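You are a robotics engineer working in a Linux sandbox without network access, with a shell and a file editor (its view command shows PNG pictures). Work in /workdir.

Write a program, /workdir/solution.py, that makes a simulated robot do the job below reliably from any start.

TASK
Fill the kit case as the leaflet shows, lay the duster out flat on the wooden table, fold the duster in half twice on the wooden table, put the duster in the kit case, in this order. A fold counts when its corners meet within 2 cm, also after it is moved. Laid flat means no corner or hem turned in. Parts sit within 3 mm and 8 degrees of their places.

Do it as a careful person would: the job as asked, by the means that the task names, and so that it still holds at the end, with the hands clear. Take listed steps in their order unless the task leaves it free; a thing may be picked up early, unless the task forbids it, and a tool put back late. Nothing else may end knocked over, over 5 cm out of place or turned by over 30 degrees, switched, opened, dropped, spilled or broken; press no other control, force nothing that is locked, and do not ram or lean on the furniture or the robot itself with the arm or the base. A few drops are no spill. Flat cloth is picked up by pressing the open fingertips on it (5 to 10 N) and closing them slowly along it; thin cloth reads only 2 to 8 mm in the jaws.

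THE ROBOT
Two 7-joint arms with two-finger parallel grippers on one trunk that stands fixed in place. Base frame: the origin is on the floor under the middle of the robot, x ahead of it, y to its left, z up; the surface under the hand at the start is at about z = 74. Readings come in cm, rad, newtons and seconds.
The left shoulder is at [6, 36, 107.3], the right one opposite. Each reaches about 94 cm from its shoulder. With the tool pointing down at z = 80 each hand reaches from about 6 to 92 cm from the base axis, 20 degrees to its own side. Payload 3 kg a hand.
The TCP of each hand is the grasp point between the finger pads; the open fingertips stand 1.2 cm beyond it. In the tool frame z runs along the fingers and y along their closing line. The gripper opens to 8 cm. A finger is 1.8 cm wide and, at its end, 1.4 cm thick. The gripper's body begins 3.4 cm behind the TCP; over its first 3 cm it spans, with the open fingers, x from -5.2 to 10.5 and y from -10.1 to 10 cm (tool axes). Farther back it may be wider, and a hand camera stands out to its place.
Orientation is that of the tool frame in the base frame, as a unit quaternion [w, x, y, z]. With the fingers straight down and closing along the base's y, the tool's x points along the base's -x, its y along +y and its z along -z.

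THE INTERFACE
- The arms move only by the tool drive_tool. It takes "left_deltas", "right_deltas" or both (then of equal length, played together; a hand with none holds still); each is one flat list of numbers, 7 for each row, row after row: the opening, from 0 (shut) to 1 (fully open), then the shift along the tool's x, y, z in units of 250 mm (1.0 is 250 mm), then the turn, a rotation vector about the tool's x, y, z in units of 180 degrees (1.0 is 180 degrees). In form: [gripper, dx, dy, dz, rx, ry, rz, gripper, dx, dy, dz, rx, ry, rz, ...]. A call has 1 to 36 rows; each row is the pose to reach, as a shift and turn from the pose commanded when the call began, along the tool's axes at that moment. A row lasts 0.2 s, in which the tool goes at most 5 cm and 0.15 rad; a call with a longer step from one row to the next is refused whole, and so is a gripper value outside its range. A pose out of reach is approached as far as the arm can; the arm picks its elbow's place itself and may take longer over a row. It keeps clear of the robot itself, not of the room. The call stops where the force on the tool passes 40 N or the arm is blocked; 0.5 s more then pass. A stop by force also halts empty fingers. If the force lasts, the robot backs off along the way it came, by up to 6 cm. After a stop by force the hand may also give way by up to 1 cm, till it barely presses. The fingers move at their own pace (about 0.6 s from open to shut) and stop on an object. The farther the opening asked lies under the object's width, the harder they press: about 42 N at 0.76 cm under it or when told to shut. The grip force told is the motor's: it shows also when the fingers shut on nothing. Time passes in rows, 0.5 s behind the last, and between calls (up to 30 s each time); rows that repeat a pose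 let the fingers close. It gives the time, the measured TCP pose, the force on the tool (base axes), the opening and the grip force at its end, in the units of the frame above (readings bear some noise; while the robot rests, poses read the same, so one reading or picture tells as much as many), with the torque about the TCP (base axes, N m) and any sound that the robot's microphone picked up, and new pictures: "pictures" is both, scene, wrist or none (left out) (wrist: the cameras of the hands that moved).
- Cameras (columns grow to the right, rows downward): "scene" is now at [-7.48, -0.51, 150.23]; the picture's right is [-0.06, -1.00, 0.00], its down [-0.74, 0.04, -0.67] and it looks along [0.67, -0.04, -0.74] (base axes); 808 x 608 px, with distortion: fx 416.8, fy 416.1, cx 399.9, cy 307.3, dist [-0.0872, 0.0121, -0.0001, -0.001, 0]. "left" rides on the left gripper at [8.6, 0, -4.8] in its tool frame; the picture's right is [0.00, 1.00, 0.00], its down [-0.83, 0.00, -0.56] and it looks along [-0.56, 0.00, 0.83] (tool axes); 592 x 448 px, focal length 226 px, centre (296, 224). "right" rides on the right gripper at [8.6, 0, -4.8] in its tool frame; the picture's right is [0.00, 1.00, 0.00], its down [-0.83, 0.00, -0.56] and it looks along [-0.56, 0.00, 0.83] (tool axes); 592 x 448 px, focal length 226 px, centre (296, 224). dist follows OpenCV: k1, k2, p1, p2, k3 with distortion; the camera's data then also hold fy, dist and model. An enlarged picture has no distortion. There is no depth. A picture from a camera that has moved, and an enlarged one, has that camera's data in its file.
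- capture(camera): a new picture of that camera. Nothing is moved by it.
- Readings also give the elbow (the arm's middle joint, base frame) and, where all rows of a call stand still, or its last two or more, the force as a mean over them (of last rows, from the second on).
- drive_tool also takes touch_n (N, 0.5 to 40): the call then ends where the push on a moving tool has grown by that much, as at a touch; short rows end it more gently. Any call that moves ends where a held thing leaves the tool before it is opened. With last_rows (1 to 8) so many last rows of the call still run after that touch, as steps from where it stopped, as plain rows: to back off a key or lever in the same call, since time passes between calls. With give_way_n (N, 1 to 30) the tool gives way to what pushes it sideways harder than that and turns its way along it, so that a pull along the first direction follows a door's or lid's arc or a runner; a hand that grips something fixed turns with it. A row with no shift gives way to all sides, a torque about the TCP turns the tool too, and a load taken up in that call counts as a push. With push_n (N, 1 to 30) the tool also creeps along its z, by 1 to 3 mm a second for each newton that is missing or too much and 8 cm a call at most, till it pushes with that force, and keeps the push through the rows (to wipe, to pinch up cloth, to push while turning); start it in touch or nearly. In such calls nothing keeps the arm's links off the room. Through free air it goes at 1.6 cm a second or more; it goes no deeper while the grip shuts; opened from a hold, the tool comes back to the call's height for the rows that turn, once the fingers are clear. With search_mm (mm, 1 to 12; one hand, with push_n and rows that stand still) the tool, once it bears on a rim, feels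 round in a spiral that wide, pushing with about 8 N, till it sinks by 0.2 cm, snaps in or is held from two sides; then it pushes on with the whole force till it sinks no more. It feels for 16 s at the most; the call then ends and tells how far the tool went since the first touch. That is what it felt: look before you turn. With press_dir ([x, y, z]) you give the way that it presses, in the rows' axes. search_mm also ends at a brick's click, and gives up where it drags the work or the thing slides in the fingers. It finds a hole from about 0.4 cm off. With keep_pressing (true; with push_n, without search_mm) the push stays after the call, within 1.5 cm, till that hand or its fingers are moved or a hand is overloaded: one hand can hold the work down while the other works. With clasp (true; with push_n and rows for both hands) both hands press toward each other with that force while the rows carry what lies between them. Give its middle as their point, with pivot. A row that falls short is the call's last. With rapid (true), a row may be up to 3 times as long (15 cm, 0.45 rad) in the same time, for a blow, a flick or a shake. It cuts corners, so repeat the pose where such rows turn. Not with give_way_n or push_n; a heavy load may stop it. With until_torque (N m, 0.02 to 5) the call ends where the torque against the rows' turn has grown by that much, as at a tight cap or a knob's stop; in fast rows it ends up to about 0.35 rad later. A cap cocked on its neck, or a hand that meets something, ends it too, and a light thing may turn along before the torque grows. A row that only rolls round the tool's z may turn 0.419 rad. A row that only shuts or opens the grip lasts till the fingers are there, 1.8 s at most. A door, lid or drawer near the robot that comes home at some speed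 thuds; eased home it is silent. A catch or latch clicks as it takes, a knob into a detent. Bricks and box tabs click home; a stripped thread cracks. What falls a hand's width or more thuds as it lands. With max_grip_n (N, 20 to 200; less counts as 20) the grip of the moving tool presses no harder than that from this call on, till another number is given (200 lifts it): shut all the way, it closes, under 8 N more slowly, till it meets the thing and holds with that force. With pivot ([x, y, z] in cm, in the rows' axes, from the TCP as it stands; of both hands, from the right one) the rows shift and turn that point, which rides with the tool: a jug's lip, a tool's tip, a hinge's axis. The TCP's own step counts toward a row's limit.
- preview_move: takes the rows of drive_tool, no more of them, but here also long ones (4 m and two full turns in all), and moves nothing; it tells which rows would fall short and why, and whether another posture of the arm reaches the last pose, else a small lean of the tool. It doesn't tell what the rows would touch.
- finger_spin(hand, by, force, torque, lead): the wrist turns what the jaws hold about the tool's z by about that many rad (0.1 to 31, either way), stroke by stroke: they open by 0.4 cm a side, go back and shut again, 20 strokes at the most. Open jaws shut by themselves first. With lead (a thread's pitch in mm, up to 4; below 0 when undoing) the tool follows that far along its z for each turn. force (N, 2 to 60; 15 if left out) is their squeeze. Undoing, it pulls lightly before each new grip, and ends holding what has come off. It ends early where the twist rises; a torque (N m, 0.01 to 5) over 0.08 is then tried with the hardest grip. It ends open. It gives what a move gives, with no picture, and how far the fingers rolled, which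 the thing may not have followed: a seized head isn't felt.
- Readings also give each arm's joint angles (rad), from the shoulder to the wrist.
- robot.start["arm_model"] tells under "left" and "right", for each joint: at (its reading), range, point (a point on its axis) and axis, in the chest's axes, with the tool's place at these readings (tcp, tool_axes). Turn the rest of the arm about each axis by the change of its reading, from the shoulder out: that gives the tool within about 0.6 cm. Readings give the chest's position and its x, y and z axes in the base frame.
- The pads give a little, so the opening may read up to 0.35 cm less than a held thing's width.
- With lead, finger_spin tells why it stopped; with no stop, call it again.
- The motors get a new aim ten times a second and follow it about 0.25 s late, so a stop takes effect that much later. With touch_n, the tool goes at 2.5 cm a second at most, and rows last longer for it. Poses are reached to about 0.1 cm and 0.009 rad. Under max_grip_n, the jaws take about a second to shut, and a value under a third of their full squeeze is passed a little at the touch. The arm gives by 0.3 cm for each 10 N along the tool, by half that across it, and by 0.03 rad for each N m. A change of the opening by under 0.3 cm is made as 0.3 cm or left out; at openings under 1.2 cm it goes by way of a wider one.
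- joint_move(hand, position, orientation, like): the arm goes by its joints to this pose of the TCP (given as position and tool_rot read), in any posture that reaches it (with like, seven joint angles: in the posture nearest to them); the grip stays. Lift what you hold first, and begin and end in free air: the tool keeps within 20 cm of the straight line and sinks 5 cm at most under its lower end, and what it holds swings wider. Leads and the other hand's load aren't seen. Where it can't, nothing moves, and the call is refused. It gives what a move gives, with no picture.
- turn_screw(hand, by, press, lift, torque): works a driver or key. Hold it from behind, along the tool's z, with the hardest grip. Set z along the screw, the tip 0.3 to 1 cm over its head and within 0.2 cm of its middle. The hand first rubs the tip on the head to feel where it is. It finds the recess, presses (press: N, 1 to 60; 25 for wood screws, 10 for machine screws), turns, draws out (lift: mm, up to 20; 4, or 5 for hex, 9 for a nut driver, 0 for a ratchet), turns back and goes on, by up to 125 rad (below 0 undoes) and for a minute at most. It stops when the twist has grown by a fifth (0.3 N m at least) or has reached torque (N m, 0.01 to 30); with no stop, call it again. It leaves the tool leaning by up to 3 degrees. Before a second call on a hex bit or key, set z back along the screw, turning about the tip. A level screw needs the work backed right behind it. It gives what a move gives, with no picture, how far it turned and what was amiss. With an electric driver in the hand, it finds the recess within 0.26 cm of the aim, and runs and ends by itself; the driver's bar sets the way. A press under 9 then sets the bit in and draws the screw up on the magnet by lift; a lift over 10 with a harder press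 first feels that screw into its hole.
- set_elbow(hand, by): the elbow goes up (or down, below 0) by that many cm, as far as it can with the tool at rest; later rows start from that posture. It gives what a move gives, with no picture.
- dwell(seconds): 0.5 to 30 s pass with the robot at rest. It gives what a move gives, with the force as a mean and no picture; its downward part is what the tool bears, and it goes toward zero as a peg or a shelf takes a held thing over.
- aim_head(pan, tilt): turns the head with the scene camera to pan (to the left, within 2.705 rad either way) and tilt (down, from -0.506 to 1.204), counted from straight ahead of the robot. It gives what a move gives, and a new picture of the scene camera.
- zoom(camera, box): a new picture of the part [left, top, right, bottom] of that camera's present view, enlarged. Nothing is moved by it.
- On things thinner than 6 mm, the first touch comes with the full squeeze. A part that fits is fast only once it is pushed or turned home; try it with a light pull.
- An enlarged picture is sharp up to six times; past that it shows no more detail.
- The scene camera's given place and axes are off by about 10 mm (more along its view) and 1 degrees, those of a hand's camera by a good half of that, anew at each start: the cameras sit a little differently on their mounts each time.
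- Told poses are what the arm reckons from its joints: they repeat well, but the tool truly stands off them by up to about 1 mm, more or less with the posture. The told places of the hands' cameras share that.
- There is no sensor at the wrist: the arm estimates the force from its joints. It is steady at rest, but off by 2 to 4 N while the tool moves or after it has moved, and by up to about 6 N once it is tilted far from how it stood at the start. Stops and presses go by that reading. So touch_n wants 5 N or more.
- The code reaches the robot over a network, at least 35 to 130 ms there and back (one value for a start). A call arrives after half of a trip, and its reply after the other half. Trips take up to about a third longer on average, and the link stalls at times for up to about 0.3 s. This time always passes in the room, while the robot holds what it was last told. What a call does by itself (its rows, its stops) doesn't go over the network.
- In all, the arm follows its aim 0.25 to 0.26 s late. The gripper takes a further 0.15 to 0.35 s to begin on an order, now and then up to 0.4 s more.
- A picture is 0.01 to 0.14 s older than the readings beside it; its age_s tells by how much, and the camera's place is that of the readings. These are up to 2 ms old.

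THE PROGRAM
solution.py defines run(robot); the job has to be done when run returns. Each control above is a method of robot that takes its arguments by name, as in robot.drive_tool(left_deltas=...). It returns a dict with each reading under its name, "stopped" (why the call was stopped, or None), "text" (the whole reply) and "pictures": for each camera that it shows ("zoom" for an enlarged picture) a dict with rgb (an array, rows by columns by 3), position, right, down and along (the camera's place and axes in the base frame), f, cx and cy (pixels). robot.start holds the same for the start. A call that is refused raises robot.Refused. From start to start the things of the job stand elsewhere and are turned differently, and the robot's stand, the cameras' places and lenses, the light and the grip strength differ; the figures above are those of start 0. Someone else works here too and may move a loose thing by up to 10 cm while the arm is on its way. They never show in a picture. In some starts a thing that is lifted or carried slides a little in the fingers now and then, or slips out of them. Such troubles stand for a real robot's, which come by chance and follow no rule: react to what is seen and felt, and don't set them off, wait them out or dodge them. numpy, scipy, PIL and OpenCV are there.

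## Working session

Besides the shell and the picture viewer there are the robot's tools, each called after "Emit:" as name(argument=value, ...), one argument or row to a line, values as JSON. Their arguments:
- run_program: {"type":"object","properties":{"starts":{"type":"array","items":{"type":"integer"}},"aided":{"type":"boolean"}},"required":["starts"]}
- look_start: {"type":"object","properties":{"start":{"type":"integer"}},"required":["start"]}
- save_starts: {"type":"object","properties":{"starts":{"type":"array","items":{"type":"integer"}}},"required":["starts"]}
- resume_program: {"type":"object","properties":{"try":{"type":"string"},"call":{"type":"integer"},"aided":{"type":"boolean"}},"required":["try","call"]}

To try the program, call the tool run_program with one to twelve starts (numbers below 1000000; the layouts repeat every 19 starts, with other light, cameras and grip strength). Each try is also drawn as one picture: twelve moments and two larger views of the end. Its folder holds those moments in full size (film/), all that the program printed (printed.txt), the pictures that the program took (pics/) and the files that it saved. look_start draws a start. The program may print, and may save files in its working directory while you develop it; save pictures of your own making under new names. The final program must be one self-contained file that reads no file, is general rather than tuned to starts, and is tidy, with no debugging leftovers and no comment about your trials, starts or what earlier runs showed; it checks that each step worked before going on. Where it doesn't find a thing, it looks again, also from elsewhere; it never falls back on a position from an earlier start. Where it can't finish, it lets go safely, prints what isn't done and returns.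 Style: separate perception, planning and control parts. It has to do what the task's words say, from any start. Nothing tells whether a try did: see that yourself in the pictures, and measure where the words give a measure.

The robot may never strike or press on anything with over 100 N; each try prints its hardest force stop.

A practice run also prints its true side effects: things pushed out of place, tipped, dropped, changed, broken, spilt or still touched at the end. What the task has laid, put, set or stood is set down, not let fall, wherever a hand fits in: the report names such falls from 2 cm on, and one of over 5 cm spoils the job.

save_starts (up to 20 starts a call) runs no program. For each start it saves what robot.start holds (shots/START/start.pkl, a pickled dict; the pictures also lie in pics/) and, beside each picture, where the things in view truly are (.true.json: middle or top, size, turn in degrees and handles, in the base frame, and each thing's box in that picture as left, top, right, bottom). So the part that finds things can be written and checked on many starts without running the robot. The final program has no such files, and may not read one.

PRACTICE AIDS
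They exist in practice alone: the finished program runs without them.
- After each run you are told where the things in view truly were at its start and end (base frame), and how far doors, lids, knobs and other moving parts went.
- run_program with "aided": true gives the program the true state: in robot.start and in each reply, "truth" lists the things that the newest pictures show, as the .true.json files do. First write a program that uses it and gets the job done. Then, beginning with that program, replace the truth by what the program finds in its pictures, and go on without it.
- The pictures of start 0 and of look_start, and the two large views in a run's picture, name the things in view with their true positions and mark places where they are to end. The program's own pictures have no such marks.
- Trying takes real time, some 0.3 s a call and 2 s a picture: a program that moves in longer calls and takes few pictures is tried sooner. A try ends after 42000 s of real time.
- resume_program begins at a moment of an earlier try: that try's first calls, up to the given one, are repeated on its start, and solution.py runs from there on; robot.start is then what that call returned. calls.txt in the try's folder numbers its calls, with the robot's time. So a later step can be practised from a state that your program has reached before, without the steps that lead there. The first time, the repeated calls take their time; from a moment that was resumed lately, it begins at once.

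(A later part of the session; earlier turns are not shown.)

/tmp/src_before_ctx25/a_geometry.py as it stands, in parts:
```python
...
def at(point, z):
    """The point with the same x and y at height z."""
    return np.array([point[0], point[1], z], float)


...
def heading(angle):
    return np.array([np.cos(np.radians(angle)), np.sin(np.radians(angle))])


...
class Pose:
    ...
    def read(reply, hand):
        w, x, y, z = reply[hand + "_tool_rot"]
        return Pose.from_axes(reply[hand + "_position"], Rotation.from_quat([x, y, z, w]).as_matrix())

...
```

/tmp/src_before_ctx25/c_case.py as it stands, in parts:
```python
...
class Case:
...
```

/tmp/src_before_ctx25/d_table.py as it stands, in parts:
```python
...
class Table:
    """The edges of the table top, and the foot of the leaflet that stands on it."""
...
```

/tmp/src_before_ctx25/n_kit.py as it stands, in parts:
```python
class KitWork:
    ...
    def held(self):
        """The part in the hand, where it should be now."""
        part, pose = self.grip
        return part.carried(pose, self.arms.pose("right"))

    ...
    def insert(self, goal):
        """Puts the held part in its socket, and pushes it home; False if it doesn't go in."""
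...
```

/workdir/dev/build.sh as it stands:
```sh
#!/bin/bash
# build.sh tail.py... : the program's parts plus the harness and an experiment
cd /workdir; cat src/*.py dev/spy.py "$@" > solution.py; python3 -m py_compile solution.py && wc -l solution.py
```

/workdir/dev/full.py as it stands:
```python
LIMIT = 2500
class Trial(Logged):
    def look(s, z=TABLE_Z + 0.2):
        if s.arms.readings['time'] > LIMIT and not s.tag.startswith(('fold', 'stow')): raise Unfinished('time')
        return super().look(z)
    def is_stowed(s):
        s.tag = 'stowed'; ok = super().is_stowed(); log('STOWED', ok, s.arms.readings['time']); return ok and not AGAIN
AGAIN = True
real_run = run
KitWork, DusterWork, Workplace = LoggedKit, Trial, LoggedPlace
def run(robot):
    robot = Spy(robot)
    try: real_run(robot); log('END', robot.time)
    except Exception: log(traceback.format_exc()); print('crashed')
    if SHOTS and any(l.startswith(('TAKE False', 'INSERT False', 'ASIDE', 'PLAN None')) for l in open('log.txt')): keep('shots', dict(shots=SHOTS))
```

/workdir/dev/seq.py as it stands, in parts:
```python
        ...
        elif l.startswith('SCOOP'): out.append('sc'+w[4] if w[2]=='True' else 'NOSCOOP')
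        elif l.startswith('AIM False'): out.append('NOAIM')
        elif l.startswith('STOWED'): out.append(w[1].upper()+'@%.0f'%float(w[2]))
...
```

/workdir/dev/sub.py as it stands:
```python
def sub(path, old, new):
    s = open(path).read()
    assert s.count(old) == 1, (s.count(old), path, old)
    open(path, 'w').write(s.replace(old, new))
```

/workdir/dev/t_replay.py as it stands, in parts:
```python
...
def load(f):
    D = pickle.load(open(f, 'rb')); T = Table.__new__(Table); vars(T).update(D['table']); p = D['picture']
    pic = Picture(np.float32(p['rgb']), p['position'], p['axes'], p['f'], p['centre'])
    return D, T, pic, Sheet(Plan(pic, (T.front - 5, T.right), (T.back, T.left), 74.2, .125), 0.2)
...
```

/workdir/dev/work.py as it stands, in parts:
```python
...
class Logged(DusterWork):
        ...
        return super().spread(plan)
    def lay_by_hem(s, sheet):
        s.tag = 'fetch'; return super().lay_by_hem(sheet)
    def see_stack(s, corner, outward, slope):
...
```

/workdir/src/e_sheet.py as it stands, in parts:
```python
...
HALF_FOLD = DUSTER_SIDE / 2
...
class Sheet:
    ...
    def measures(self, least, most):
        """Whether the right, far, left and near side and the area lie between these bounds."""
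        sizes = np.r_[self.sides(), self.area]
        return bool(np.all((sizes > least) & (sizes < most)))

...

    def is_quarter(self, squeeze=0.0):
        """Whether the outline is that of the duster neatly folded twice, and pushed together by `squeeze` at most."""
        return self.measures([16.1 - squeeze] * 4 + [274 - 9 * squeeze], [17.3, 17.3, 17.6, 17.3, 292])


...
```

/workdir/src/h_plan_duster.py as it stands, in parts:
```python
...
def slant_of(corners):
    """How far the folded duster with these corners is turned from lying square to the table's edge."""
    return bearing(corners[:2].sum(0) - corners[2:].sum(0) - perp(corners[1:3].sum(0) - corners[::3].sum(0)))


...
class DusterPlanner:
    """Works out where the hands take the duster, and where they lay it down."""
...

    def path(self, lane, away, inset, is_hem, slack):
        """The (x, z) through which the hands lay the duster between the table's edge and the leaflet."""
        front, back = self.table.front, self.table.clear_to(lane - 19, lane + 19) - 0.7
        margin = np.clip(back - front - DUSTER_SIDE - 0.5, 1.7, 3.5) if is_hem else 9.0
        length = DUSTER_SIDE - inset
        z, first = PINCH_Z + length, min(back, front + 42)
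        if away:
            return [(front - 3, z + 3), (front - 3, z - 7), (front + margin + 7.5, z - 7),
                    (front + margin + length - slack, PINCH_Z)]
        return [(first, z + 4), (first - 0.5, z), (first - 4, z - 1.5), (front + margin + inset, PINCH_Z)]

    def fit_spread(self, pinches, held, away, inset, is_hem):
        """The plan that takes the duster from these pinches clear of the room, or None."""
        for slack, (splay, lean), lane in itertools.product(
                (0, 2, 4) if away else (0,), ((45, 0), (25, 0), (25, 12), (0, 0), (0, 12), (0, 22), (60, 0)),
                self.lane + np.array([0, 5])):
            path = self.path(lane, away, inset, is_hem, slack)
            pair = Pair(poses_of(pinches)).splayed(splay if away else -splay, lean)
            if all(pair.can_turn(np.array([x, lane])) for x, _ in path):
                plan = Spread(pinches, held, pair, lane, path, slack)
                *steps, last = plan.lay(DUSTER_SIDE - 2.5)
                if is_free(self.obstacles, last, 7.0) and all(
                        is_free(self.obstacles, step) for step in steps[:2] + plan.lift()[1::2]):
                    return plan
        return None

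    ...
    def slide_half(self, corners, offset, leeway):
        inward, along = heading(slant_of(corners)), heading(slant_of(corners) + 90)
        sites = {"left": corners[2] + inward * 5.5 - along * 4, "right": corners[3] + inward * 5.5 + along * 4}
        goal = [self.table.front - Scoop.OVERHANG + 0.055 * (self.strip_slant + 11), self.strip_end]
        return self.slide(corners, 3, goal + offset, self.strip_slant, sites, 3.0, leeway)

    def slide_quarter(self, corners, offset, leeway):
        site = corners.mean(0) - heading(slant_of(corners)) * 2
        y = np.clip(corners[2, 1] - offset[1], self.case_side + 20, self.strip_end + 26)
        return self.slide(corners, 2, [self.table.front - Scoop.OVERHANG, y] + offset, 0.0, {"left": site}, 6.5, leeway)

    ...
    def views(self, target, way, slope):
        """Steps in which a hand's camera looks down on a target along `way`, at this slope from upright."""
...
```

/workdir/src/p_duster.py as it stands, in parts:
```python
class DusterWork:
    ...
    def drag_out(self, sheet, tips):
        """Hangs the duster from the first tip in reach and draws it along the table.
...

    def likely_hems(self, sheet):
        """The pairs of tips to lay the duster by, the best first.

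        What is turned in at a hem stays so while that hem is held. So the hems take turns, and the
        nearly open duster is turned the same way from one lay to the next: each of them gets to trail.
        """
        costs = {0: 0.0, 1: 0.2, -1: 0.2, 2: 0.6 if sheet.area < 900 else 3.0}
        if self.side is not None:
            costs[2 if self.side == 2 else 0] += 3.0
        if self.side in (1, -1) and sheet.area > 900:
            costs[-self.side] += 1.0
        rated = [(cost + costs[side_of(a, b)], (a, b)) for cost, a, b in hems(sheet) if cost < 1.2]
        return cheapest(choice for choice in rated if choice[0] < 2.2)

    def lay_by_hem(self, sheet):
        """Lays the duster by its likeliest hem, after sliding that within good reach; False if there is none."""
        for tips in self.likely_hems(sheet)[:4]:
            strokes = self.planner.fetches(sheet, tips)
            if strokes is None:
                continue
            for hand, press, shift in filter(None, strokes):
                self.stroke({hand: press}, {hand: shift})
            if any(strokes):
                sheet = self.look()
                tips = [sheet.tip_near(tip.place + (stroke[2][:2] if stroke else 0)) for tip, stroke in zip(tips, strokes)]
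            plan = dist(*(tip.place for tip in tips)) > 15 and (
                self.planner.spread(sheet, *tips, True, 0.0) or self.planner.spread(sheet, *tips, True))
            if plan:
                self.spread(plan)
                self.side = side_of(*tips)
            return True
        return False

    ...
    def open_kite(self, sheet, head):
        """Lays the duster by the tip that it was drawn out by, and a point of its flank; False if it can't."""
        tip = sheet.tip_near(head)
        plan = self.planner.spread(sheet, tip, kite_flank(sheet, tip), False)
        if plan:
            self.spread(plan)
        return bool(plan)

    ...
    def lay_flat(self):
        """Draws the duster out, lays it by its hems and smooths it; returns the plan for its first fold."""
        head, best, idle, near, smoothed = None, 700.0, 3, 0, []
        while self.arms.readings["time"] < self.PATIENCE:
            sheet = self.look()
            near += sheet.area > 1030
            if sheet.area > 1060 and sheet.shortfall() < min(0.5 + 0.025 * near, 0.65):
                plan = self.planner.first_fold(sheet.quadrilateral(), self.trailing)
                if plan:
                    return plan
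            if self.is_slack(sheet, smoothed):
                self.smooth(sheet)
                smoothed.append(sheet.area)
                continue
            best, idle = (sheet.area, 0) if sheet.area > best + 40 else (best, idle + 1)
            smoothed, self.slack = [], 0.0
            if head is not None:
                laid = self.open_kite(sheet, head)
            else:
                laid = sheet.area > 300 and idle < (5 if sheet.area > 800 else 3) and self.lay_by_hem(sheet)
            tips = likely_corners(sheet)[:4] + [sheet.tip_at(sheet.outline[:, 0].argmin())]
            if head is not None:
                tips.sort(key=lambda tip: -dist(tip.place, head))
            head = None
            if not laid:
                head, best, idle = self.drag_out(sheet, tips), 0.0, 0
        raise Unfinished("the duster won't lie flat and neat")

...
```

```bash
cd /workdir; sed -i 's/def path(self, lane, away, inset, is_hem, slack)/def path(self, lane, away, inset, is_sure, slack)/; s/1.7, 3.5) if is_hem else 9.0/1.7, 3.5) if is_sure else 9.0/; s/def fit_spread(self, pinches, held, away, inset, is_hem)/def fit_spread(self, pinches, held, away, inset, is_sure)/; s/path = self.path(lane, away, inset, is_hem, slack)/path = self.path(lane, away, inset, is_sure, slack)/' src/h_plan_duster.py; cat dev/strip.py; grep -E "^LOOK" runs/085_start259/log.txt | cut -c1-60 | awk '{printf "%s:%s:%s:%s ", $2,$3,$(NF-2),$NF}' | cut -c1-1800
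```

```text
import glob,sys,cv2,numpy as np
# strip.py RUN size cols start:first-last ...
run,S,cols=sys.argv[1],int(sys.argv[2]),int(sys.argv[3]); ims=[]
for a in sys.argv[4:]:
    st,r=a.split(':'); lo,hi=map(int,r.split('-'))
    for k in range(lo,hi+1):
        f=glob.glob(f'runs/{run}_start{st}/top_{k:02d}_*')
        if f: im=cv2.resize(cv2.imread(f[0]),(S,S),interpolation=cv2.INTER_AREA); cv2.putText(im,f"{st}/{f[0].split('top_')[1][:-4]}",(3,S-5),0,.45,(255,255,255),1); ims.append(im)
    while len(ims)%cols: ims.append(ims[0]*0)
cv2.imwrite('v/a.png',np.vstack([np.hstack(ims[k:k+cols]) for k in range(0,len(ims),cols)]))
1:x:14.5:10.3, 2:drag:10.9:15 3:toward:8.7:2 4:away:2.3:21 5:smooth:short:([[65.9, 6:away:0.8:-1 7:smooth:short:([[66.7, 8:fold2:10.3:- 9:unfold:short:([[34.6, 10:drag:11.0:1 11:toward:short:([[39.9, 12:fetch:short:([[41.0, 13:away:11.2:9 14:toward:short:([[65.6, 15:away:7.4:-1 16:toward:short:([[62.8, 17:smooth:short:([[65.1, 18:smooth:short:([[65.4, 19:away:1.4:1 20:smooth:short:([[65.8 21:smooth:short:([[66.0 22:fetch:short:([[66.0, 23:away:short:([[29.5, 24:smooth:short:([[31.5 25:smooth:short:([[31.6 26:away:short:([[28.8, 27:smooth:short:([[30.7 28:smooth:short:([[29.9 29:fetch:short:([[31.1, 30:away:2.2:- 31:smooth:short:([[67.3 32:smooth:short:([[66.9 33:away:short:([[63.8, 34:smooth:short:([[65.5 35:smooth:short:([[64.9 36:drag:short:([[36.0, 37:toward:short:([[46.8 38:away:4.5:- 39:fetch:short:([[36.6, 40:away:3.0:- 41:smooth:short:([[65.1 42:smooth:short:([[62.8 43:away:short:([[63.6, 44:smooth:short:([[65. 45:smooth:short:([[65. 46:fetch:short:([[65.0 47:away:short:([[32.3, 48:smooth:short:([[35. 49:smooth:short:([[33. 50:away:short:([[62.9, 51:smooth:short:([[66. 52:smooth:short:([[66. 53:away:short:([[29.9, 54:smooth:short:([[31. 55:smooth:short:([[30.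 56:away:short:([[31.9, 57:drag:short:([[45.7, 58:toward:short:([[41. 59:away:short:([[30.7, 60:smooth:short:([[33. 61:smooth:short:([[33. 62:fold2:short:([[36.2 63:fold2:short:([[37.7 64:fold2:short:([[37.7 65:stow:short:([[37.8, 
```

```bash
cd /workdir; python3 dev/strip.py 085 400 4 259:18-18 259:21-21 259:25-25 259:28-28 259:32-32 259:35-35 259:45-45 259:52-52; python3 - <<'EOF'
import cv2, glob, numpy as np
ims=[cv2.resize(cv2.imread(glob.glob(f'/workdir/runs/085_start259/top_{k:02d}_*')[0]),(480,480),interpolation=cv2.INTER_AREA) for k in (18,21,25,28,32,35,45,52)]
cv2.imwrite('/workdir/v/a.png',np.vstack([np.hstack(ims[:4]),np.hstack(ims[4:])]))
EOF
```

```text
(no output)
```

View /workdir/v/a.png

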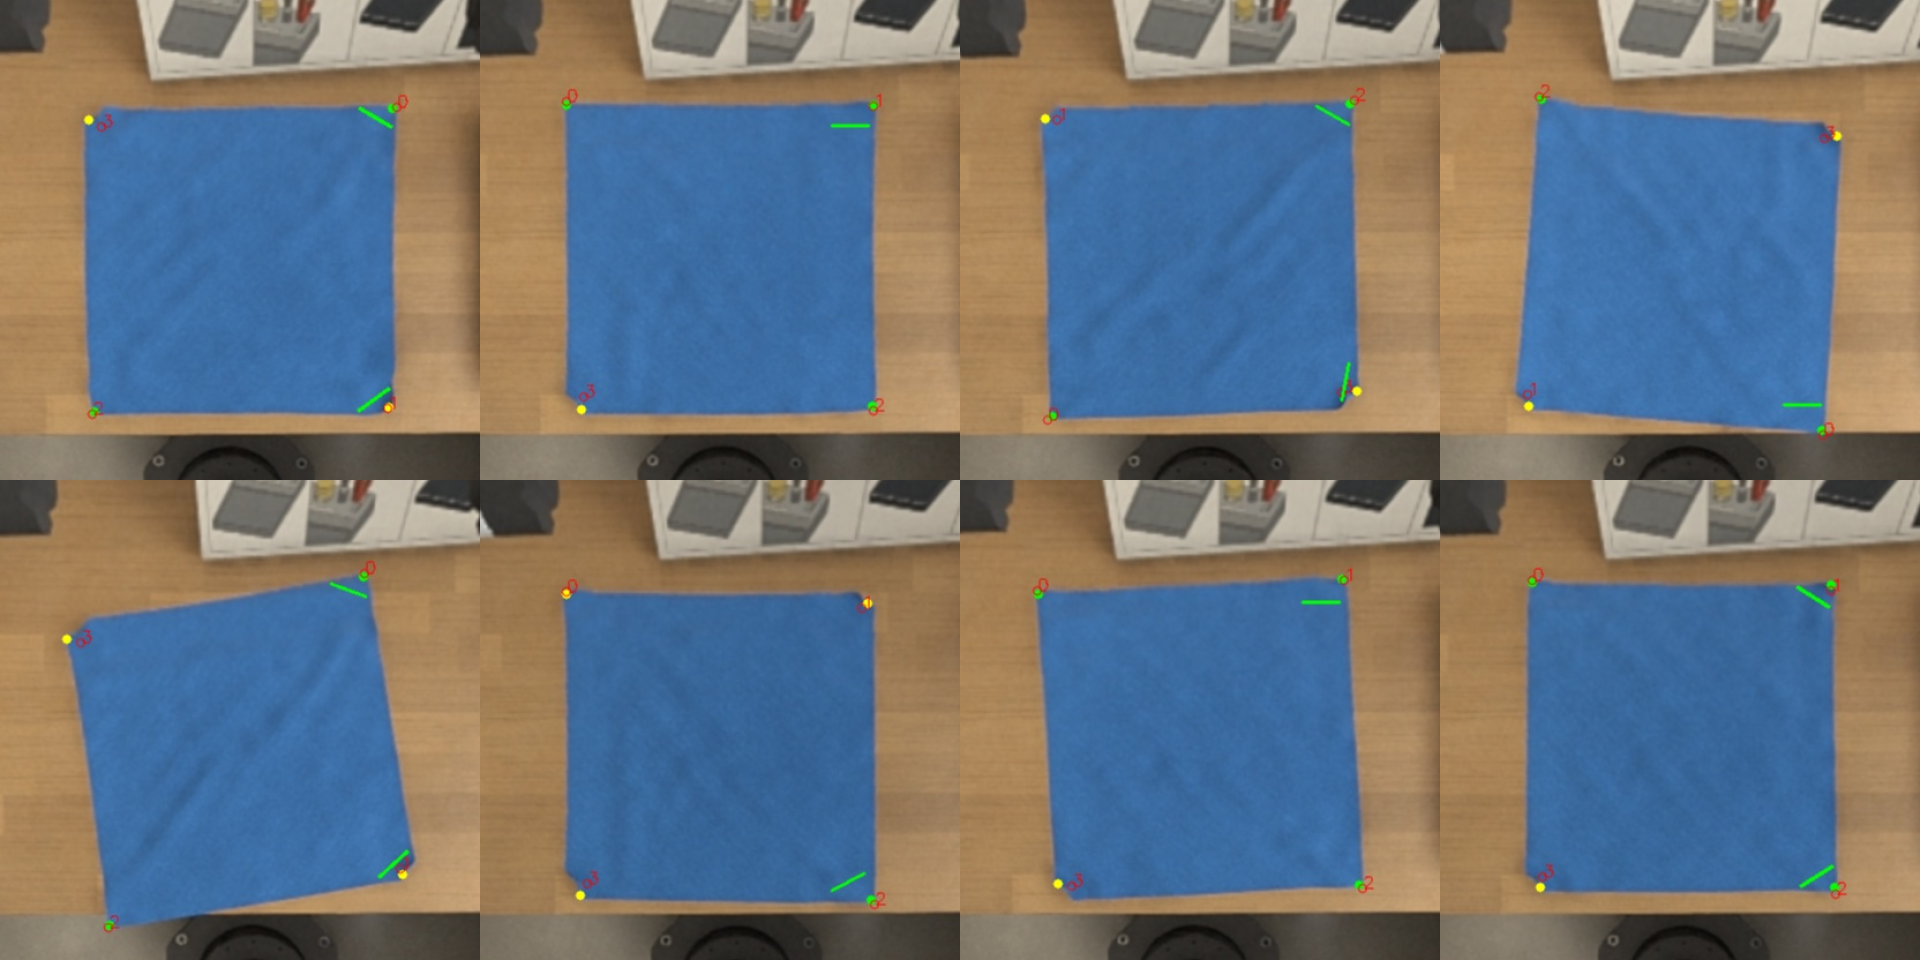

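```bash
cd /workdir; cat > dev/ears.py <<'EOF'
import glob,re,sys,numpy as np
# ears.py RUN : for nearly flat looks, face up and the state of each own corner (height, how far it is turned in)
for d in sorted(glob.glob(f'runs/{sys.argv[1]}_start{sys.argv[2] if len(sys.argv)>2 else "*"}')):
    out=[]
    for l in open(d+'/log.txt'):
        m=re.match(r'LOOK (\d+) (\S+) t (\S+) .* area (\d+) short (\S+).*?\((\[\[.*?\]\])',l)
        if m and int(m[4])>1040:
            c=np.array(eval(m[6])); o=c[:,:2].mean(0); b=np.degrees(np.arctan2(c[:,1]-o[1],c[:,0]-o[0]))
            face='+' if (b[1]-b[0])%360<180 else '-'
            out.append(f"{m[1]:>3} {m[2]:7} {m[4]} {m[5]} {face} "+' '.join(f"{k}:{'FL NL NR FR'.split()[int(b[k]%360//90)]} r{np.linalg.norm(c[k,:2]-o):.1f} z{c[k,2]-74:.1f}" for k in range(4)))
    print(d); print('\n'.join(out))
EOF
python3 dev/ears.py 085 259; python3 dev/ears.py 085 256
```

```text
runs/085_start259
  5 smooth  1081 2.5 + 0:FL r23.8 z0.4 1:NL r22.3 z0.1 2:NR r23.3 z0.1 3:FR r19.2 z0.1
  6 away    1072 0.8 + 0:FR r23.1 z1.8 1:FL r23.3 z0.1 2:NL r23.5 z0.1 3:NR r23.2 z0.4
  7 smooth  1102 0.4 + 0:FR r23.6 z0.4 1:FL r23.6 z0.1 2:NL r23.6 z0.1 3:NR r23.6 z0.5
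 17 smooth  1097 1.1 - 0:FR r23.6 z0.1 1:NR r21.9 z1.6 2:NL r23.0 z0.3 3:FL r21.5 z1.2
 18 smooth  1097 1.1 - 0:FR r23.6 z0.1 1:NR r22.0 z1.6 2:NL r23.1 z0.3 3:FL r21.4 z1.2
 19 away    1066 1.4 - 0:FL r22.8 z0.1 1:FR r22.3 z1.2 2:NR r23.2 z0.3 3:NL r21.1 z1.2
 20 smooth  1100 1.4 - 0:FL r23.7 z0.1 1:FR r22.7 z1.0 2:NR r23.2 z0.3 3:NL r21.7 z1.2
 21 smooth  1107 1.4 - 0:FL r23.8 z0.1 1:FR r22.7 z0.9 2:NR r23.4 z0.3 3:NL r21.7 z1.2
 22 fetch   1082 1.3 - 0:FL r23.9 z0.1 1:FR r21.3 z0.8 2:NR r23.3 z0.3 3:NL r21.3 z1.2
 23 away    1046 1.5 - 0:NL r24.0 z0.1 1:FL r21.5 z1.7 2:FR r22.7 z0.1 3:NR r20.8 z1.2
 24 smooth  1110 1.4 - 0:NL r24.0 z0.1 1:FL r21.6 z1.3 2:FR r23.8 z0.1 3:NR r21.2 z1.2
 25 smooth  1109 1.4 - 0:NL r24.1 z0.1 1:FL r21.5 z1.2 2:FR r23.9 z0.1 3:NR r21.2 z1.2
 27 smooth  1070 1.2 - 0:NR r24.1 z0.1 1:NL r21.7 z1.2 2:FL r23.2 z0.1 3:FR r20.6 z1.1
 28 smooth  1097 1.1 - 0:NR r24.1 z0.1 1:NL r21.5 z1.2 2:FL r23.7 z0.3 3:FR r21.0 z1.1
 29 fetch   1087 1.2 - 0:NR r23.5 z0.1 1:NL r21.7 z1.2 2:FL r23.5 z0.3 3:FR r20.7 z1.1
 31 smooth  1088 1.2 - 0:FR r23.6 z0.3 1:NR r21.4 z1.2 2:NL r23.4 z0.1 3:FL r20.9 z0.8
 32 smooth  1099 1.1 - 0:FR r23.8 z0.1 1:NR r21.5 z1.2 2:NL r23.6 z0.3 3:FL r20.9 z0.9
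 34 smooth  1055 1.4 - 0:FL r22.5 z1.3 1:FR r20.5 z1.1 2:NR r23.4 z0.1 3:NL r20.8 z0.9
 35 smooth  1102 1.2 - 0:FL r23.8 z0.1 1:FR r21.3 z1.1 2:NR r23.7 z0.1 3:NL r20.9 z0.9
 42 smooth  1074 1.3 - 0:FR r23.8 z0.1 1:NR r20.9 z1.2 2:NL r23.9 z0.1 3:FL r19.6 z1.8
 43 away    1075 1.4 - 0:FL r23.1 z0.4 1:FR r21.3 z0.9 2:NR r23.7 z0.1 3:NL r21.4 z2.3
 44 smooth  1108 1.3 - 0:FL r23.9 z0.1 1:FR r22.3 z0.6 2:NR r23.9 z0.1 3:NL r21.6 z1.6
 45 smooth  1110 1.4 - 0:FL r23.9 z0.1 1:FR r22.7 z0.7 2:NR r23.8 z0.1 3:NL r21.6 z1.5
 46 fetch   1072 1.3 - 0:FL r24.0 z0.1 1:FR r21.0 z0.7 2:NR r23.7 z0.1 3:NL r21.0 z1.5
 48 smooth  1045 1.8 - 0:NL r23.4 z0.1 1:FL r20.8 z1.3 2:FR r23.4 z0.1 3:NR r21.3 z1.6
 49 smooth  1096 1.4 - 0:NL r23.9 z0.1 1:FL r22.0 z1.3 2:FR r23.6 z0.1 3:NR r21.6 z1.5
 50 away    1053 1.5 - 0:FL r22.5 z0.8 1:FR r21.4 z1.5 2:NR r23.2 z0.1 3:NL r21.6 z1.5
 51 smooth  1097 1.4 - 0:FL r23.7 z0.2 1:FR r22.2 z1.4 2:NR r23.5 z0.1 3:NL r21.7 z1.5
 52 smooth  1102 1.4 - 0:FL r23.7 z0.2 1:FR r22.2 z1.4 2:NR r23.7 z0.1 3:NL r21.7 z1.5
 54 smooth  1053 1.3 - 0:NL r23.9 z0.1 1:FL r21.4 z0.1 2:FR r22.8 z0.3 3:NR r20.7 z1.6
 55 smooth  1094 1.3 - 0:NL r23.8 z0.1 1:FL r22.0 z0.6 2:FR r23.3 z0.1 3:NR r21.7 z1.6
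 60 smooth  1086 1.0 + 0:NL r23.6 z0.5 1:NR r22.2 z0.2 2:FR r23.8 z0.6 3:FL r21.5 z0.1
 61 smooth  1102 0.9 + 0:NL r23.9 z0.5 1:NR r22.7 z0.5 2:FR r23.8 z0.5 3:FL r21.6 z0.1
runs/085_start256
 40 smooth  1045 1.2 + 0:FR r21.9 z0.3 1:FL r22.5 z0.7 2:NL r23.7 z0.7 3:NR r20.8 z1.0
 50 smooth  1069 1.5 - 0:NL r22.4 z1.2 1:FL r21.5 z0.1 2:FR r23.2 z0.2 3:NR r20.6 z0.1
 51 smooth  1067 1.5 - 0:NL r22.8 z1.6 1:FL r21.3 z0.1 2:FR r23.4 z0.1 3:NR r20.6 z0.1
 53 smooth  1096 1.2 - 0:NR r23.5 z1.4 1:NL r22.5 z1.0 2:FL r23.8 z0.1 3:FR r21.3 z0.1
 54 smooth  1101 1.2 - 0:NR r23.5 z1.3 1:NL r22.5 z1.1 2:FL r23.8 z0.1 3:FR r21.3 z0.1
 58 smooth  1081 1.5 - 0:NR r23.3 z1.5 1:NL r22.0 z0.1 2:FL r23.2 z0.1 3:FR r21.1 z0.1
 59 smooth  1086 1.5 - 0:NR r23.4 z1.5 1:NL r22.1 z0.1 2:FL r23.4 z0.1 3:FR r21.3 z0.1
 60 fetch   1041 1.7 - 0:NR r22.8 z1.5 1:NL r21.8 z0.1 2:FL r21.2 z0.1 3:FR r21.2 z0.1
 61 away    1060 1.0 - 0:NL r23.1 z1.5 1:FL r23.0 z0.5 2:FR r22.1 z0.1 3:NR r23.0 z0.1
```

```bash
cd /workdir; cat > /tmp/e2.py <<'EOF'
exec(open('dev/sub.py').read())
P = 'src/p_duster.py'
sub(P, '''    def likely_hems(self, sheet):
        """The pairs of tips to lay the duster by, the best first.

        What is turned in at a hem stays so while that hem is held. So the hems take turns, and the
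        nearly open duster is turned the same way from one lay to the next: each of them gets to trail.
        """
''', '''    def likely_hems(self, sheet, turn_over):
        """The pairs of tips to lay the duster by, the best first.

        What is turned in at a hem stays so while that hem is held. So the hems take turns, and the
        nearly open duster is turned the same way from one lay to the next: each of them gets to trail.
        The table's edge wipes its underside alone. Laid by its near hem, it comes to lie the other face up.
        """
''')
sub(P, """            costs[-self.side] += 1.0
""", """            costs[-self.side] += 1.0
        if turn_over:
            costs[2] = -2.0
""")
sub(P, "def lay_by_hem(self, sheet):", "def lay_by_hem(self, sheet, turn_over):")
sub(P, "self.likely_hems(sheet)[:4]", "self.likely_hems(sheet, turn_over)[:4]")
sub(P, "head, best, idle, near, smoothed = None, 700.0, 3, 0, []", "head, best, idle, near, smoothed, may_turn = None, 700.0, 3, 0, [], True")
sub(P, """            if head is not None:
                laid = self.open_kite(sheet, head)
            else:
                laid = sheet.area > 300 and idle < (5 if sheet.area > 800 else 3) and self.lay_by_hem(sheet)
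""", """            if head is not None:
                laid = self.open_kite(sheet, head)
            elif may_turn and idle >= 4 and sheet.area > 1030:
                laid, best, may_turn = self.lay_by_hem(sheet, True), 0.0, False
            else:
                laid = sheet.area > 300 and idle < (5 if sheet.area > 800 else 3) and self.lay_by_hem(sheet, False)
""")
sub(P, "head, best, idle = self.drag_out(sheet, tips), 0.0, 0", "head, best, may_turn = self.drag_out(sheet, tips), 0.0, True")
sub('dev/work.py', """    def lay_by_hem(s, sheet):
        s.tag = 'fetch'; return super().lay_by_hem(sheet)""", """    def lay_by_hem(s, sheet, over):
        s.tag = 'fetch'; over and log('TURNOVER'); return super().lay_by_hem(sheet, over)""")
EOF
python3 /tmp/e2.py; sed -n '/def lay_flat/,/won.t lie/p' src/p_duster.py; python3 dev/seq.py 085 | cut -c1-700 | grep -v -E "^(256|259)"
```

```text
    def lay_flat(self):
        """Draws the duster out, lays it by its hems and smooths it; returns the plan for its first fold."""
        head, best, idle, near, smoothed, may_turn = None, 700.0, 3, 0, [], True
        while self.arms.readings["time"] < self.PATIENCE:
            sheet = self.look()
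            near += sheet.area > 1030
            if sheet.area > 1060 and sheet.shortfall() < min(0.5 + 0.025 * near, 0.65):
                plan = self.planner.first_fold(sheet.quadrilateral(), self.trailing)
                if plan:
                    return plan
            if self.is_slack(sheet, smoothed):
                self.smooth(sheet)
                smoothed.append(sheet.area)
                continue
            best, idle = (sheet.area, 0) if sheet.area > best + 40 else (best, idle + 1)
            smoothed, self.slack = [], 0.0
            if head is not None:
                laid = self.open_kite(sheet, head)
            elif may_turn and idle >= 4 and sheet.area > 1030:
                laid, best, may_turn = self.lay_by_hem(sheet, True), 0.0, False
            else:
                laid = sheet.area > 300 and idle < (5 if sheet.area > 800 else 3) and self.lay_by_hem(sheet, False)
            tips = likely_corners(sheet)[:4] + [sheet.tip_at(sheet.outline[:, 0].argmin())]
            if head is not None:
                tips.sort(key=lambda tip: -dist(tip.place, head))
            head = None
            if not laid:
                head, best, may_turn = self.drag_out(sheet, tips), 0.0, True
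        raise Unfinished("the duster won't lie flat and neat")
247: iiiii 216@285 D430 t500 f450 a763 NP a639 a1007 s1085/0.5 F554{0.3} F556{0.4} sc0.24 G283{1.0} G280{1.2} sc0.46 T275{1.2} TRUE@792 281@800 D240 D183 D429 t791 a951 s1036 s1048 f1016 a528 t781 a996 s1078/0.5 F557{0.4} F557{0.4} sc0.24 G284{1.1} G280{1.7} sc0.43 T274{1.4} TRUE@1454 281@1463 D260 t344 a670 t1007 s1077/0.5 F547{0.7} F550{1.0} sc0.26 G284{1.7} G279{2.1} sc0.43 T272{2.1} TRUE@1879 279@1886 D248 D202 D264 D403 t469 a481 NP a280 D287 t285 D308 CF t180 D287 t406 f366 f366 D421 CF t120 D199
249: iiiii 224@288 D301 t307 a801 a970 s1050 s1069/0.9 f1068/0.9 a992 s1101/0.3 F560{1.0} F561{1.0} sc0.22 G282{1.4} G282{1.7} sc0.41 T291{2.7} FALSE@800 298@808 D344 t319 t337 a690 t945 s1090/0.4 F554{2.5} F555{2.4} sc0.26 G283{2.5} G280{2.7} sc0.41 T272{2.3} TRUE@1241 280@1254 D223 D184 t371 t370 f390 a459 t444 a455 a447 D450 t313
251: i TAKEFAIL iiii 243@369 D402 t329 a838 f811 a992 s1091/0.7 s1093/0.7 f1059/1.8 a972 s1044 s1101/1.1 f1077/1.4 a1073/1.2 s1108/0.5 F558{1.2} F558{1.1} sc0.24 G286{2.0} G284{2.1} sc0.43 T270{1.7} TRUE@1046 278@1056 D233 D182 D337 t363 f391 f391 t360 a300 D300 t456 a850 a995 s1089/1.3 s1105/1.2 f1073/1.7 a1033 s1076/1.3 s1096/1.1 f1062/1.6 a974 s1036 s1039 CF a223 D429 t486 a880 D346 t504 a792 f757 a892 s1064/0.7 F557{2.5} 558@2195 D326 t486 a913 f909 a827 s1000 s1074/0.6 f1039
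252: iiiii 201@326 D497 t320 a908 NP a612 a851 NP a782 D528 t752 a1011 s1085/1.6 s1094/0.9 a1079/0.9 s1115/0.2 F562{0.5} F563{0.5} sc0.23 G283{1.5} G283{1.6} sc0.43 T275{1.6} FALSE@1060 281@1069 D189 D452 t576 a1073/0.6 s1101/0.3 F544{1.8} 544@1282 D380 t698 a1049 s1101/0.3 F557{0.6} F557{0.7} NOSCOOP NOSCOOP NOSCOOP F557{0.7} NOSCOOP NOSCOOP NOSCOOP 557@1499 D365 t490 a566 NP a331 t624 a831 a978 s991 a1022 s1082/1.1 s1102/1.0 a1049 s1101/0.4 F539{2.9} 540@2064 D454 t451 a497 t474 a457 t526 D322 t587 a934 s986 s979
255: INSFAIL iiiii 245@779 D378 CF t158 D246 t506 a814 a1024 s1089/0.8 s1091/0.7 a1048 s1103/0.3 F555{1.4} F556{1.3} sc0.24 G285{1.1} G278{1.2} sc0.44 T272{1.3} FALSE@1408 280@1419 D301 t461 NP a411 a412 D262 t706 t716 a936 s976 s1020 f983 a893 a1008 s1069/1.1 s1075/1.0 a1025 s1095/0.3 F555{1.4} F556{1.8} sc0.24 G288{1.6} G284{2.1} sc0.42 T276{1.7} FALSE@2311 283@2324 D276 t289 D286 t417
257: iiiii 230@247 D446 t302 t476 a726 a1009 s1060/1.3 s1070/1.2 a1066/1.2 s1067/1.3 s1069/1.2 a1064/1.2 s1066/1.3 s1080/1.0 a1075/1.0 s1098/0.3 F553{1.7} F552{1.6} sc0.23 G284{1.2} G283{2.2} sc0.43 T273{1.4} TRUE@950 280@957 D241 D229 D317 t309 t627 f618 a771 NP a496 D350 t430 a1036 s1074/0.7 s1079/0.5 F561{2.0} 562@1442 D252 t632 a726 t924 a898 t889 a856 t805 a1037 s1092/0.4 F555{0.8} F557{0.8} sc0.26 G284{1.3} G282{2.1} sc0.43 T270{2.0} TRUE@2059 277@2066 D237 t235 D202 D367 t721 a971 s1056/0.9 s1074/1.0 a1039 s1100/0.3 F557{0.9} F558{0.9} sc0.26 G284{1.2} G275{1.8} sc0.43 T271{1.6} TRUE@2652
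260: iiiii 223@281 D357 t619 f620 a912 a1062/1.6 s1102/0.2 F562{0.2} F560{0.2} sc0.25 G288{1.1} G278{1.0} sc0.43 T273{1.5} TRUE@716 280@725 D225 D497 t551 a1056/1.2 s1095/0.3 F553{3.9} F551{3.8} NOSCOOP NOSCOOP NOSCOOP F551{3.8} NOSCOOP NOSCOOP NOSCOOP 552@977 D367 t466 t549 D332 t345 a481 t523 t497 a471 D410 t634 t710 a870 a834 t892 a900 NP a733 D417 t776 CF a250 D431 t523 a923 a1021 s1092/1.5 s1096/1.5 a1039 s1095/0.9 s1101/0.9 a1033 s1098/1.2 s1102/1.3 NP a945 a1020 s1085/0.4 F551{0.9} F552{1.2} sc0.2 G292{2.2} 292@2467 D215
261: iiiii 229@266 D421 t385 t458 a423 D284 t437 t438 CF a425 f440 t463 D419 t597 f574 a804 a662 a740 a1012 s1083/0.4 F550{2.5} F550{3.0} sc0.23 G275{2.0} 274@1077 D295 t259 D263 t439 a871 f805 a978 s1080/0.5 F548{1.2} F552{1.3} sc0.27 G283{1.4} G284{1.6} sc0.46 T275{1.7} FALSE@1580 281@1586 D201 D216 D174 D350 t362 f351 a784 f645 a852 a989 s1063/1.0 s1086/0.5 F548{0.5} F548{0.6} sc0.27 G282{1.5} G279{2.1} sc0.46 T276{1.7} TRUE@2230 283@2236 D278 t356 a566 a405 a357
262: iiiii 242@270 D533 t421 a414 t658 a982 s1107/0.2 F563{0.3} F560{0.3} NOSCOOP sc0.22 G285{1.3} G287{1.3} sc0.42 T278{1.4} TRUE@731 286@743 D205 D356 t395 a804 f802 a892 NP a787 t883 a1000 s1068/0.8 s1106/0.3 F559{0.5} F557{0.5} NOSCOOP sc0.22 G284{1.5} G284{1.7} sc0.39 T277{1.7} FALSE@1383 284@1391 D199 D266 t374 CF a153 D146 D431 t245 D467 t622 a956 s1033 s1056/1.6 a1049 s1094/1.1 s1099/1.0 a1064/0.8 s1109/0.3 F563{1.4} F557{1.4} NOSCOOP sc0.22 G289{1.9} 288@2234 D229 D385 t374 t808 a801 a1025
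264: iiiii 220@287 D574 t523 a797 a1043 s1103/0.4 F557{0.2} F555{0.5} NOSCOOP sc0.2 G283{0.9} G276{2.4} sc0.42 T273{1.4} FALSE@719 280@730 D196 D167 D405 t456 a1045 s1089/0.5 F542{3.4} 542@1012 CF D269 D315 t239 D334 t712 t799 a1045 s1083/0.6 s1097/0.5 F554{1.1} F553{1.1} sc0.14 F553{1.1} sc0.14 552@1438 D300 t305 a521 t933 s1081/0.5 F553{0.9} F552{1.0} NOSCOOP NOSCOOP sc0.17 F552{1.0} NOSCOOP NOSCOOP sc0.19 G277{1.9} G280{2.2} sc0.42 T280{1.9} FALSE@1888 288@1900 D421 t431 t480 a841 a1021 s1070/1.2 s1074/1.1 a1035 s1093/0.4 F559{0.4} F556{0.5} F556{0.5} sc0.14 F555{0.6} sc0.12 555@2390 D237 t294
```

```bash
cd /workdir; cat > /tmp/e3.py <<'EOF'
exec(open('dev/sub.py').read())
sub('src/e_sheet.py', '''    def is_quarter(self, squeeze=0.0):
        """Whether the outline is that of the duster neatly folded twice, and pushed together by `squeeze` at most."""
        return self.measures([16.1 - squeeze] * 4 + [274 - 9 * squeeze], [17.3, 17.3, 17.6, 17.3, 292])
''', '''    def is_quarter(self, leeway=0.0):
        """Whether the outline is that of the duster neatly folded twice, within so much leeway."""
        return self.measures([16.1 - leeway] * 4 + [274 - 9 * leeway], np.add([17.3, 17.3, 17.6, 17.3, 292], leeway / 2))
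''')
sub('dev/seq.py', "elif l.startswith('AIM False')", "elif l.startswith('GAP'): out.append('g'+w[3])\n        elif l.startswith('TURNOVER'): out.append('OVER')\n        elif l.startswith('AIM False')")
EOF
python3 /tmp/e3.py; cat src/*.py > /tmp/clean.py; python3 - <<'EOF'
import sys; sys.path.insert(0,'/tmp')
import clean as c, numpy as np
T=type('T',(),{})
print([n for n in dir(c) if n[0].isupper()][:80])
EOF
sed -n 1,83p src/d_table.py | grep -n -E "class|def |self\.(front|right|left|back)" | head; grep -n "class Case" -A12 src/*.py | head -40; ls dev/ | tr '\n' ' ' | cut -c1-1500
```

```text
['ALL_SOCKETS', 'Arms', 'CAMERA', 'CASE_HALF', 'COLOURS', 'Case', 'DUSTER_SIDE', 'DusterPlanner', 'DusterWork', 'EXIT', 'Eyes', 'FINGER', 'FINGERTIP', 'FULL_OPENING', 'Fold', 'GLARE', 'HALF_FOLD', 'HANDS', 'HAND_BODY', 'HOLES', 'KINDS', 'Kind', 'KitPlanner', 'KitWork', 'LABEL', 'LEAFLET_DEPTH', 'LEAFLET_HEIGHT', 'LEAFLET_LEAN', 'LEAFLET_WIDTH', 'OUTLINE_STEP', 'PINCH_Z', 'Pair', 'Part', 'Picture', 'Pinch', 'Plan', 'Pose', 'Post', 'RACK_HIGH', 'RACK_LOW', 'RACK_Z', 'RIM_Z', 'ROW_X', 'Rotation', 'SHOULDER', 'SIDE', 'SILL_DEPTH', 'SILL_HEIGHTS', 'SLOT', 'SOCKET_Z', 'Scoop', 'Sheet', 'Solid', 'Spread', 'Stack', 'TABLE_Z', 'TRAY_HALF', 'TRAY_MIDDLE', 'TRAY_Z', 'Table', 'Tip', 'Transfer', 'Turnover', 'UP', 'Unfinished', 'WALL_GAP', 'WOOD', 'WRIST_MIDDLE', 'Workplace']
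7:def hues(rgb):
12:def wood_gains(picture):
20:def is_wood(rgb):
24:class Table:
27:    def __init__(self, pictures):
37:        self.front = places[int(np.percentile(wood[:, columns].argmax(0), 60)), 0, 0]
38:        self.back = places[rows[-1], 0, 0]
39:        self.left = places[0, columns[-1], 1]
43:        self.right = places[0, np.flatnonzero(wall).max(initial=0), 1] + plans[0].cell / 2
49:    def holds(self, points, margin=0.0):
src/c_case.py:18:class Case:
src/c_case.py-19-    def __init__(self, x, y, yaw):
src/c_case.py-20-        self.middle, self.yaw = np.array([x, y]), yaw
src/c_case.py-21-
src/c_case.py-22-    def place(self, local, z=RACK_Z):
src/c_case.py-23-        local = np.asarray(local, float)[..., :2]
src/c_case.py-24-        flat = self.middle + local @ about(UP, self.yaw)[:2, :2].T
src/c_case.py-25-        return np.concatenate([flat, np.full_like(flat[..., :1], z)], -1)
src/c_case.py-26-
src/c_case.py-27-    def local(self, points):
src/c_case.py-28-        return (np.asarray(points, float)[..., :2] - self.middle) @ about(UP, self.yaw)[:2, :2]
src/c_case.py-29-
src/c_case.py-30-    def socket(self, name, z=RACK_Z):
base.py brief.py build.sh c1.py c10.py c11.py c12.py c13.py c14.py c15.py c16.py c17.py c18.py c19.py c2.py c20.py c21.py c22.py c23.py c24.py c25.py c26.py c27.py c28.py c3.py c30.py c31.py c4.py c5.py c6.py c7.py c8.py c9.py cam.py cl.py counter crop.py d1.py d2.py d3.py d4.py d4lab.py d5.py d6.py e1.py e2.py e3.py e4.py e5.py e6.py ears.py f1.py f2.py f2b.py f3.py find_held.py full.py g1.py k1.py k2.py k3.py kfail.py kit.py kitdata.py kseq.py lab.py last.sh layouts.pkl lays.py meet.py mk.py mksheets.py mont.py mounts.pkl p1.py pairs.py pick.py pinchstat.py r.py r1.py r2.py r3.py r4.py r5.py r6.py r7.py reachdata.py rel.sh resume.py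 s1.py scenes.py seq.py setup_now.py setups.py sheets.pkl shots.py signed.py spy.py strip.py sub.py t_away.py t_bias.py t_brush.py t_cal.py t_cl.py t_cl2.py t_cl3.py t_cl4.py t_cl5.py t_clean.py t_corner.py t_defect.py t_f1.py t_f1b.py t_f2.py t_fold1.py t_fold2.py t_folds.py t_half.py t_half2.py t_hem2.py t_hem3.py t_hem4.py t_hem5.py t_hem6.py t_hemfit.py t_k1.py t_k10.py t_k11.py t_k12.py t_k2.py t_k3.py t_k4.py t_k5.py t_k6.py t_k7.py t_k8.py t_k9.py t_kit.py t_land.py t_layers.py t_layers2.py t_layout.py t_lays.py t_lie.py t_low.py t_marks.py t_multi.py t_none.py t_off.py t_p0.py t_p1.py t_p2.py t_pairs.py t_ph.py t_plan.py t_plans.py t_plat.py t_prof.py t_q6.py t_quad.py t_quarter.py t_reach.py t_replay.py t_samp.py t_scoop.py t_sheet.py t_side.py t_sill.py t_smooth.py t_spike.py t_spread.py t_sq.py t_stack.py t_step.py t_tab2.py t_tab3.py 
```

```bash
cd /workdir; cat > dev/t_smoke.py <<'EOF'
import sys; sys.path.insert(0,'/tmp')
from clean import *
import pickle, glob
for f in ('runs/085_start262/look08.pkl','runs/085_start247/look08.pkl','runs/085_start261/look08.pkl','runs/085_start260/look08.pkl'):
    D=pickle.load(open(f,'rb')); t=Table.__new__(Table); t.__dict__.update(D['table']); P=DusterPlanner(t,Case(*D['case']))
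    cen=np.array([t.front+14,P.strip_end+HALF_FOLD]); half=cen+np.array([[8.3,-16.6],[8.3,16.6],[-8.3,16.6],[-8.3,-16.6]])
    q=cen+[0,8]+np.array([[8.3,-8.3],[8.3,8.3],[-8.3,8.3],[-8.3,-8.3]])
    print(round(t.front), round(P.strip_end,1), [bool(P.slide_half(half,o,.6)) for o in np.array([(0,0),(-.5,2.5)])],[bool(P.slide_quarter(q,o,.6)) for o in np.array([(0,0),(-.5,2.5)])])
    for k in (2,3):
        corner,outward=at(half[k],74.1),heading(slant_of(half)+90*k-45)
        print('  ',k,outward.round(2),[[ (list(s)[0],list(s.values())[0].position.round()) for s in P.views(corner,outward*np.sign(sl),abs(sl))[:1]] for sl in (-.7,1.)])
EOF
python3 dev/t_smoke.py; dev/build.sh dev/work.py dev/kit.py dev/full.py
```

```text
25 -10.5 [True, True] [True, True]
   2 [-0.71  0.71] [[('right', array([28., 30., 91.]))], [('right', array([38., 16., 88.]))]]
   3 [-0.71 -0.71] [[('left', array([ 28., -18.,  91.]))], [('left', array([38., -4., 88.]))]]
35 -15.5 [True, True] [True, True]
   2 [-0.71  0.71] [[('left', array([36., 22., 91.]))], [('right', array([48., 11., 88.]))]]
   3 [-0.71 -0.71] [[('right', array([ 36., -20.,  91.]))], [('left', array([48., -9., 88.]))]]
40 -10.1 [True, True] [True, True]
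   2 [-0.71  0.71] [[('left', array([42., 28., 91.]))], [('right', array([53., 16., 88.]))]]
   3 [-0.71 -0.71] [[('right', array([ 42., -14.,  91.]))], [('left', array([53., -3., 88.]))]]
30 -16.0 [True, True] [True, True]
   2 [-0.71  0.71] [[('right', array([33., 25., 91.]))], [('right', array([43., 10., 88.]))]]
   3 [-0.71 -0.71] [[('left', array([ 33., -24.,  91.]))], [('left', array([43., -9., 88.]))]]
3011 solution.py
```

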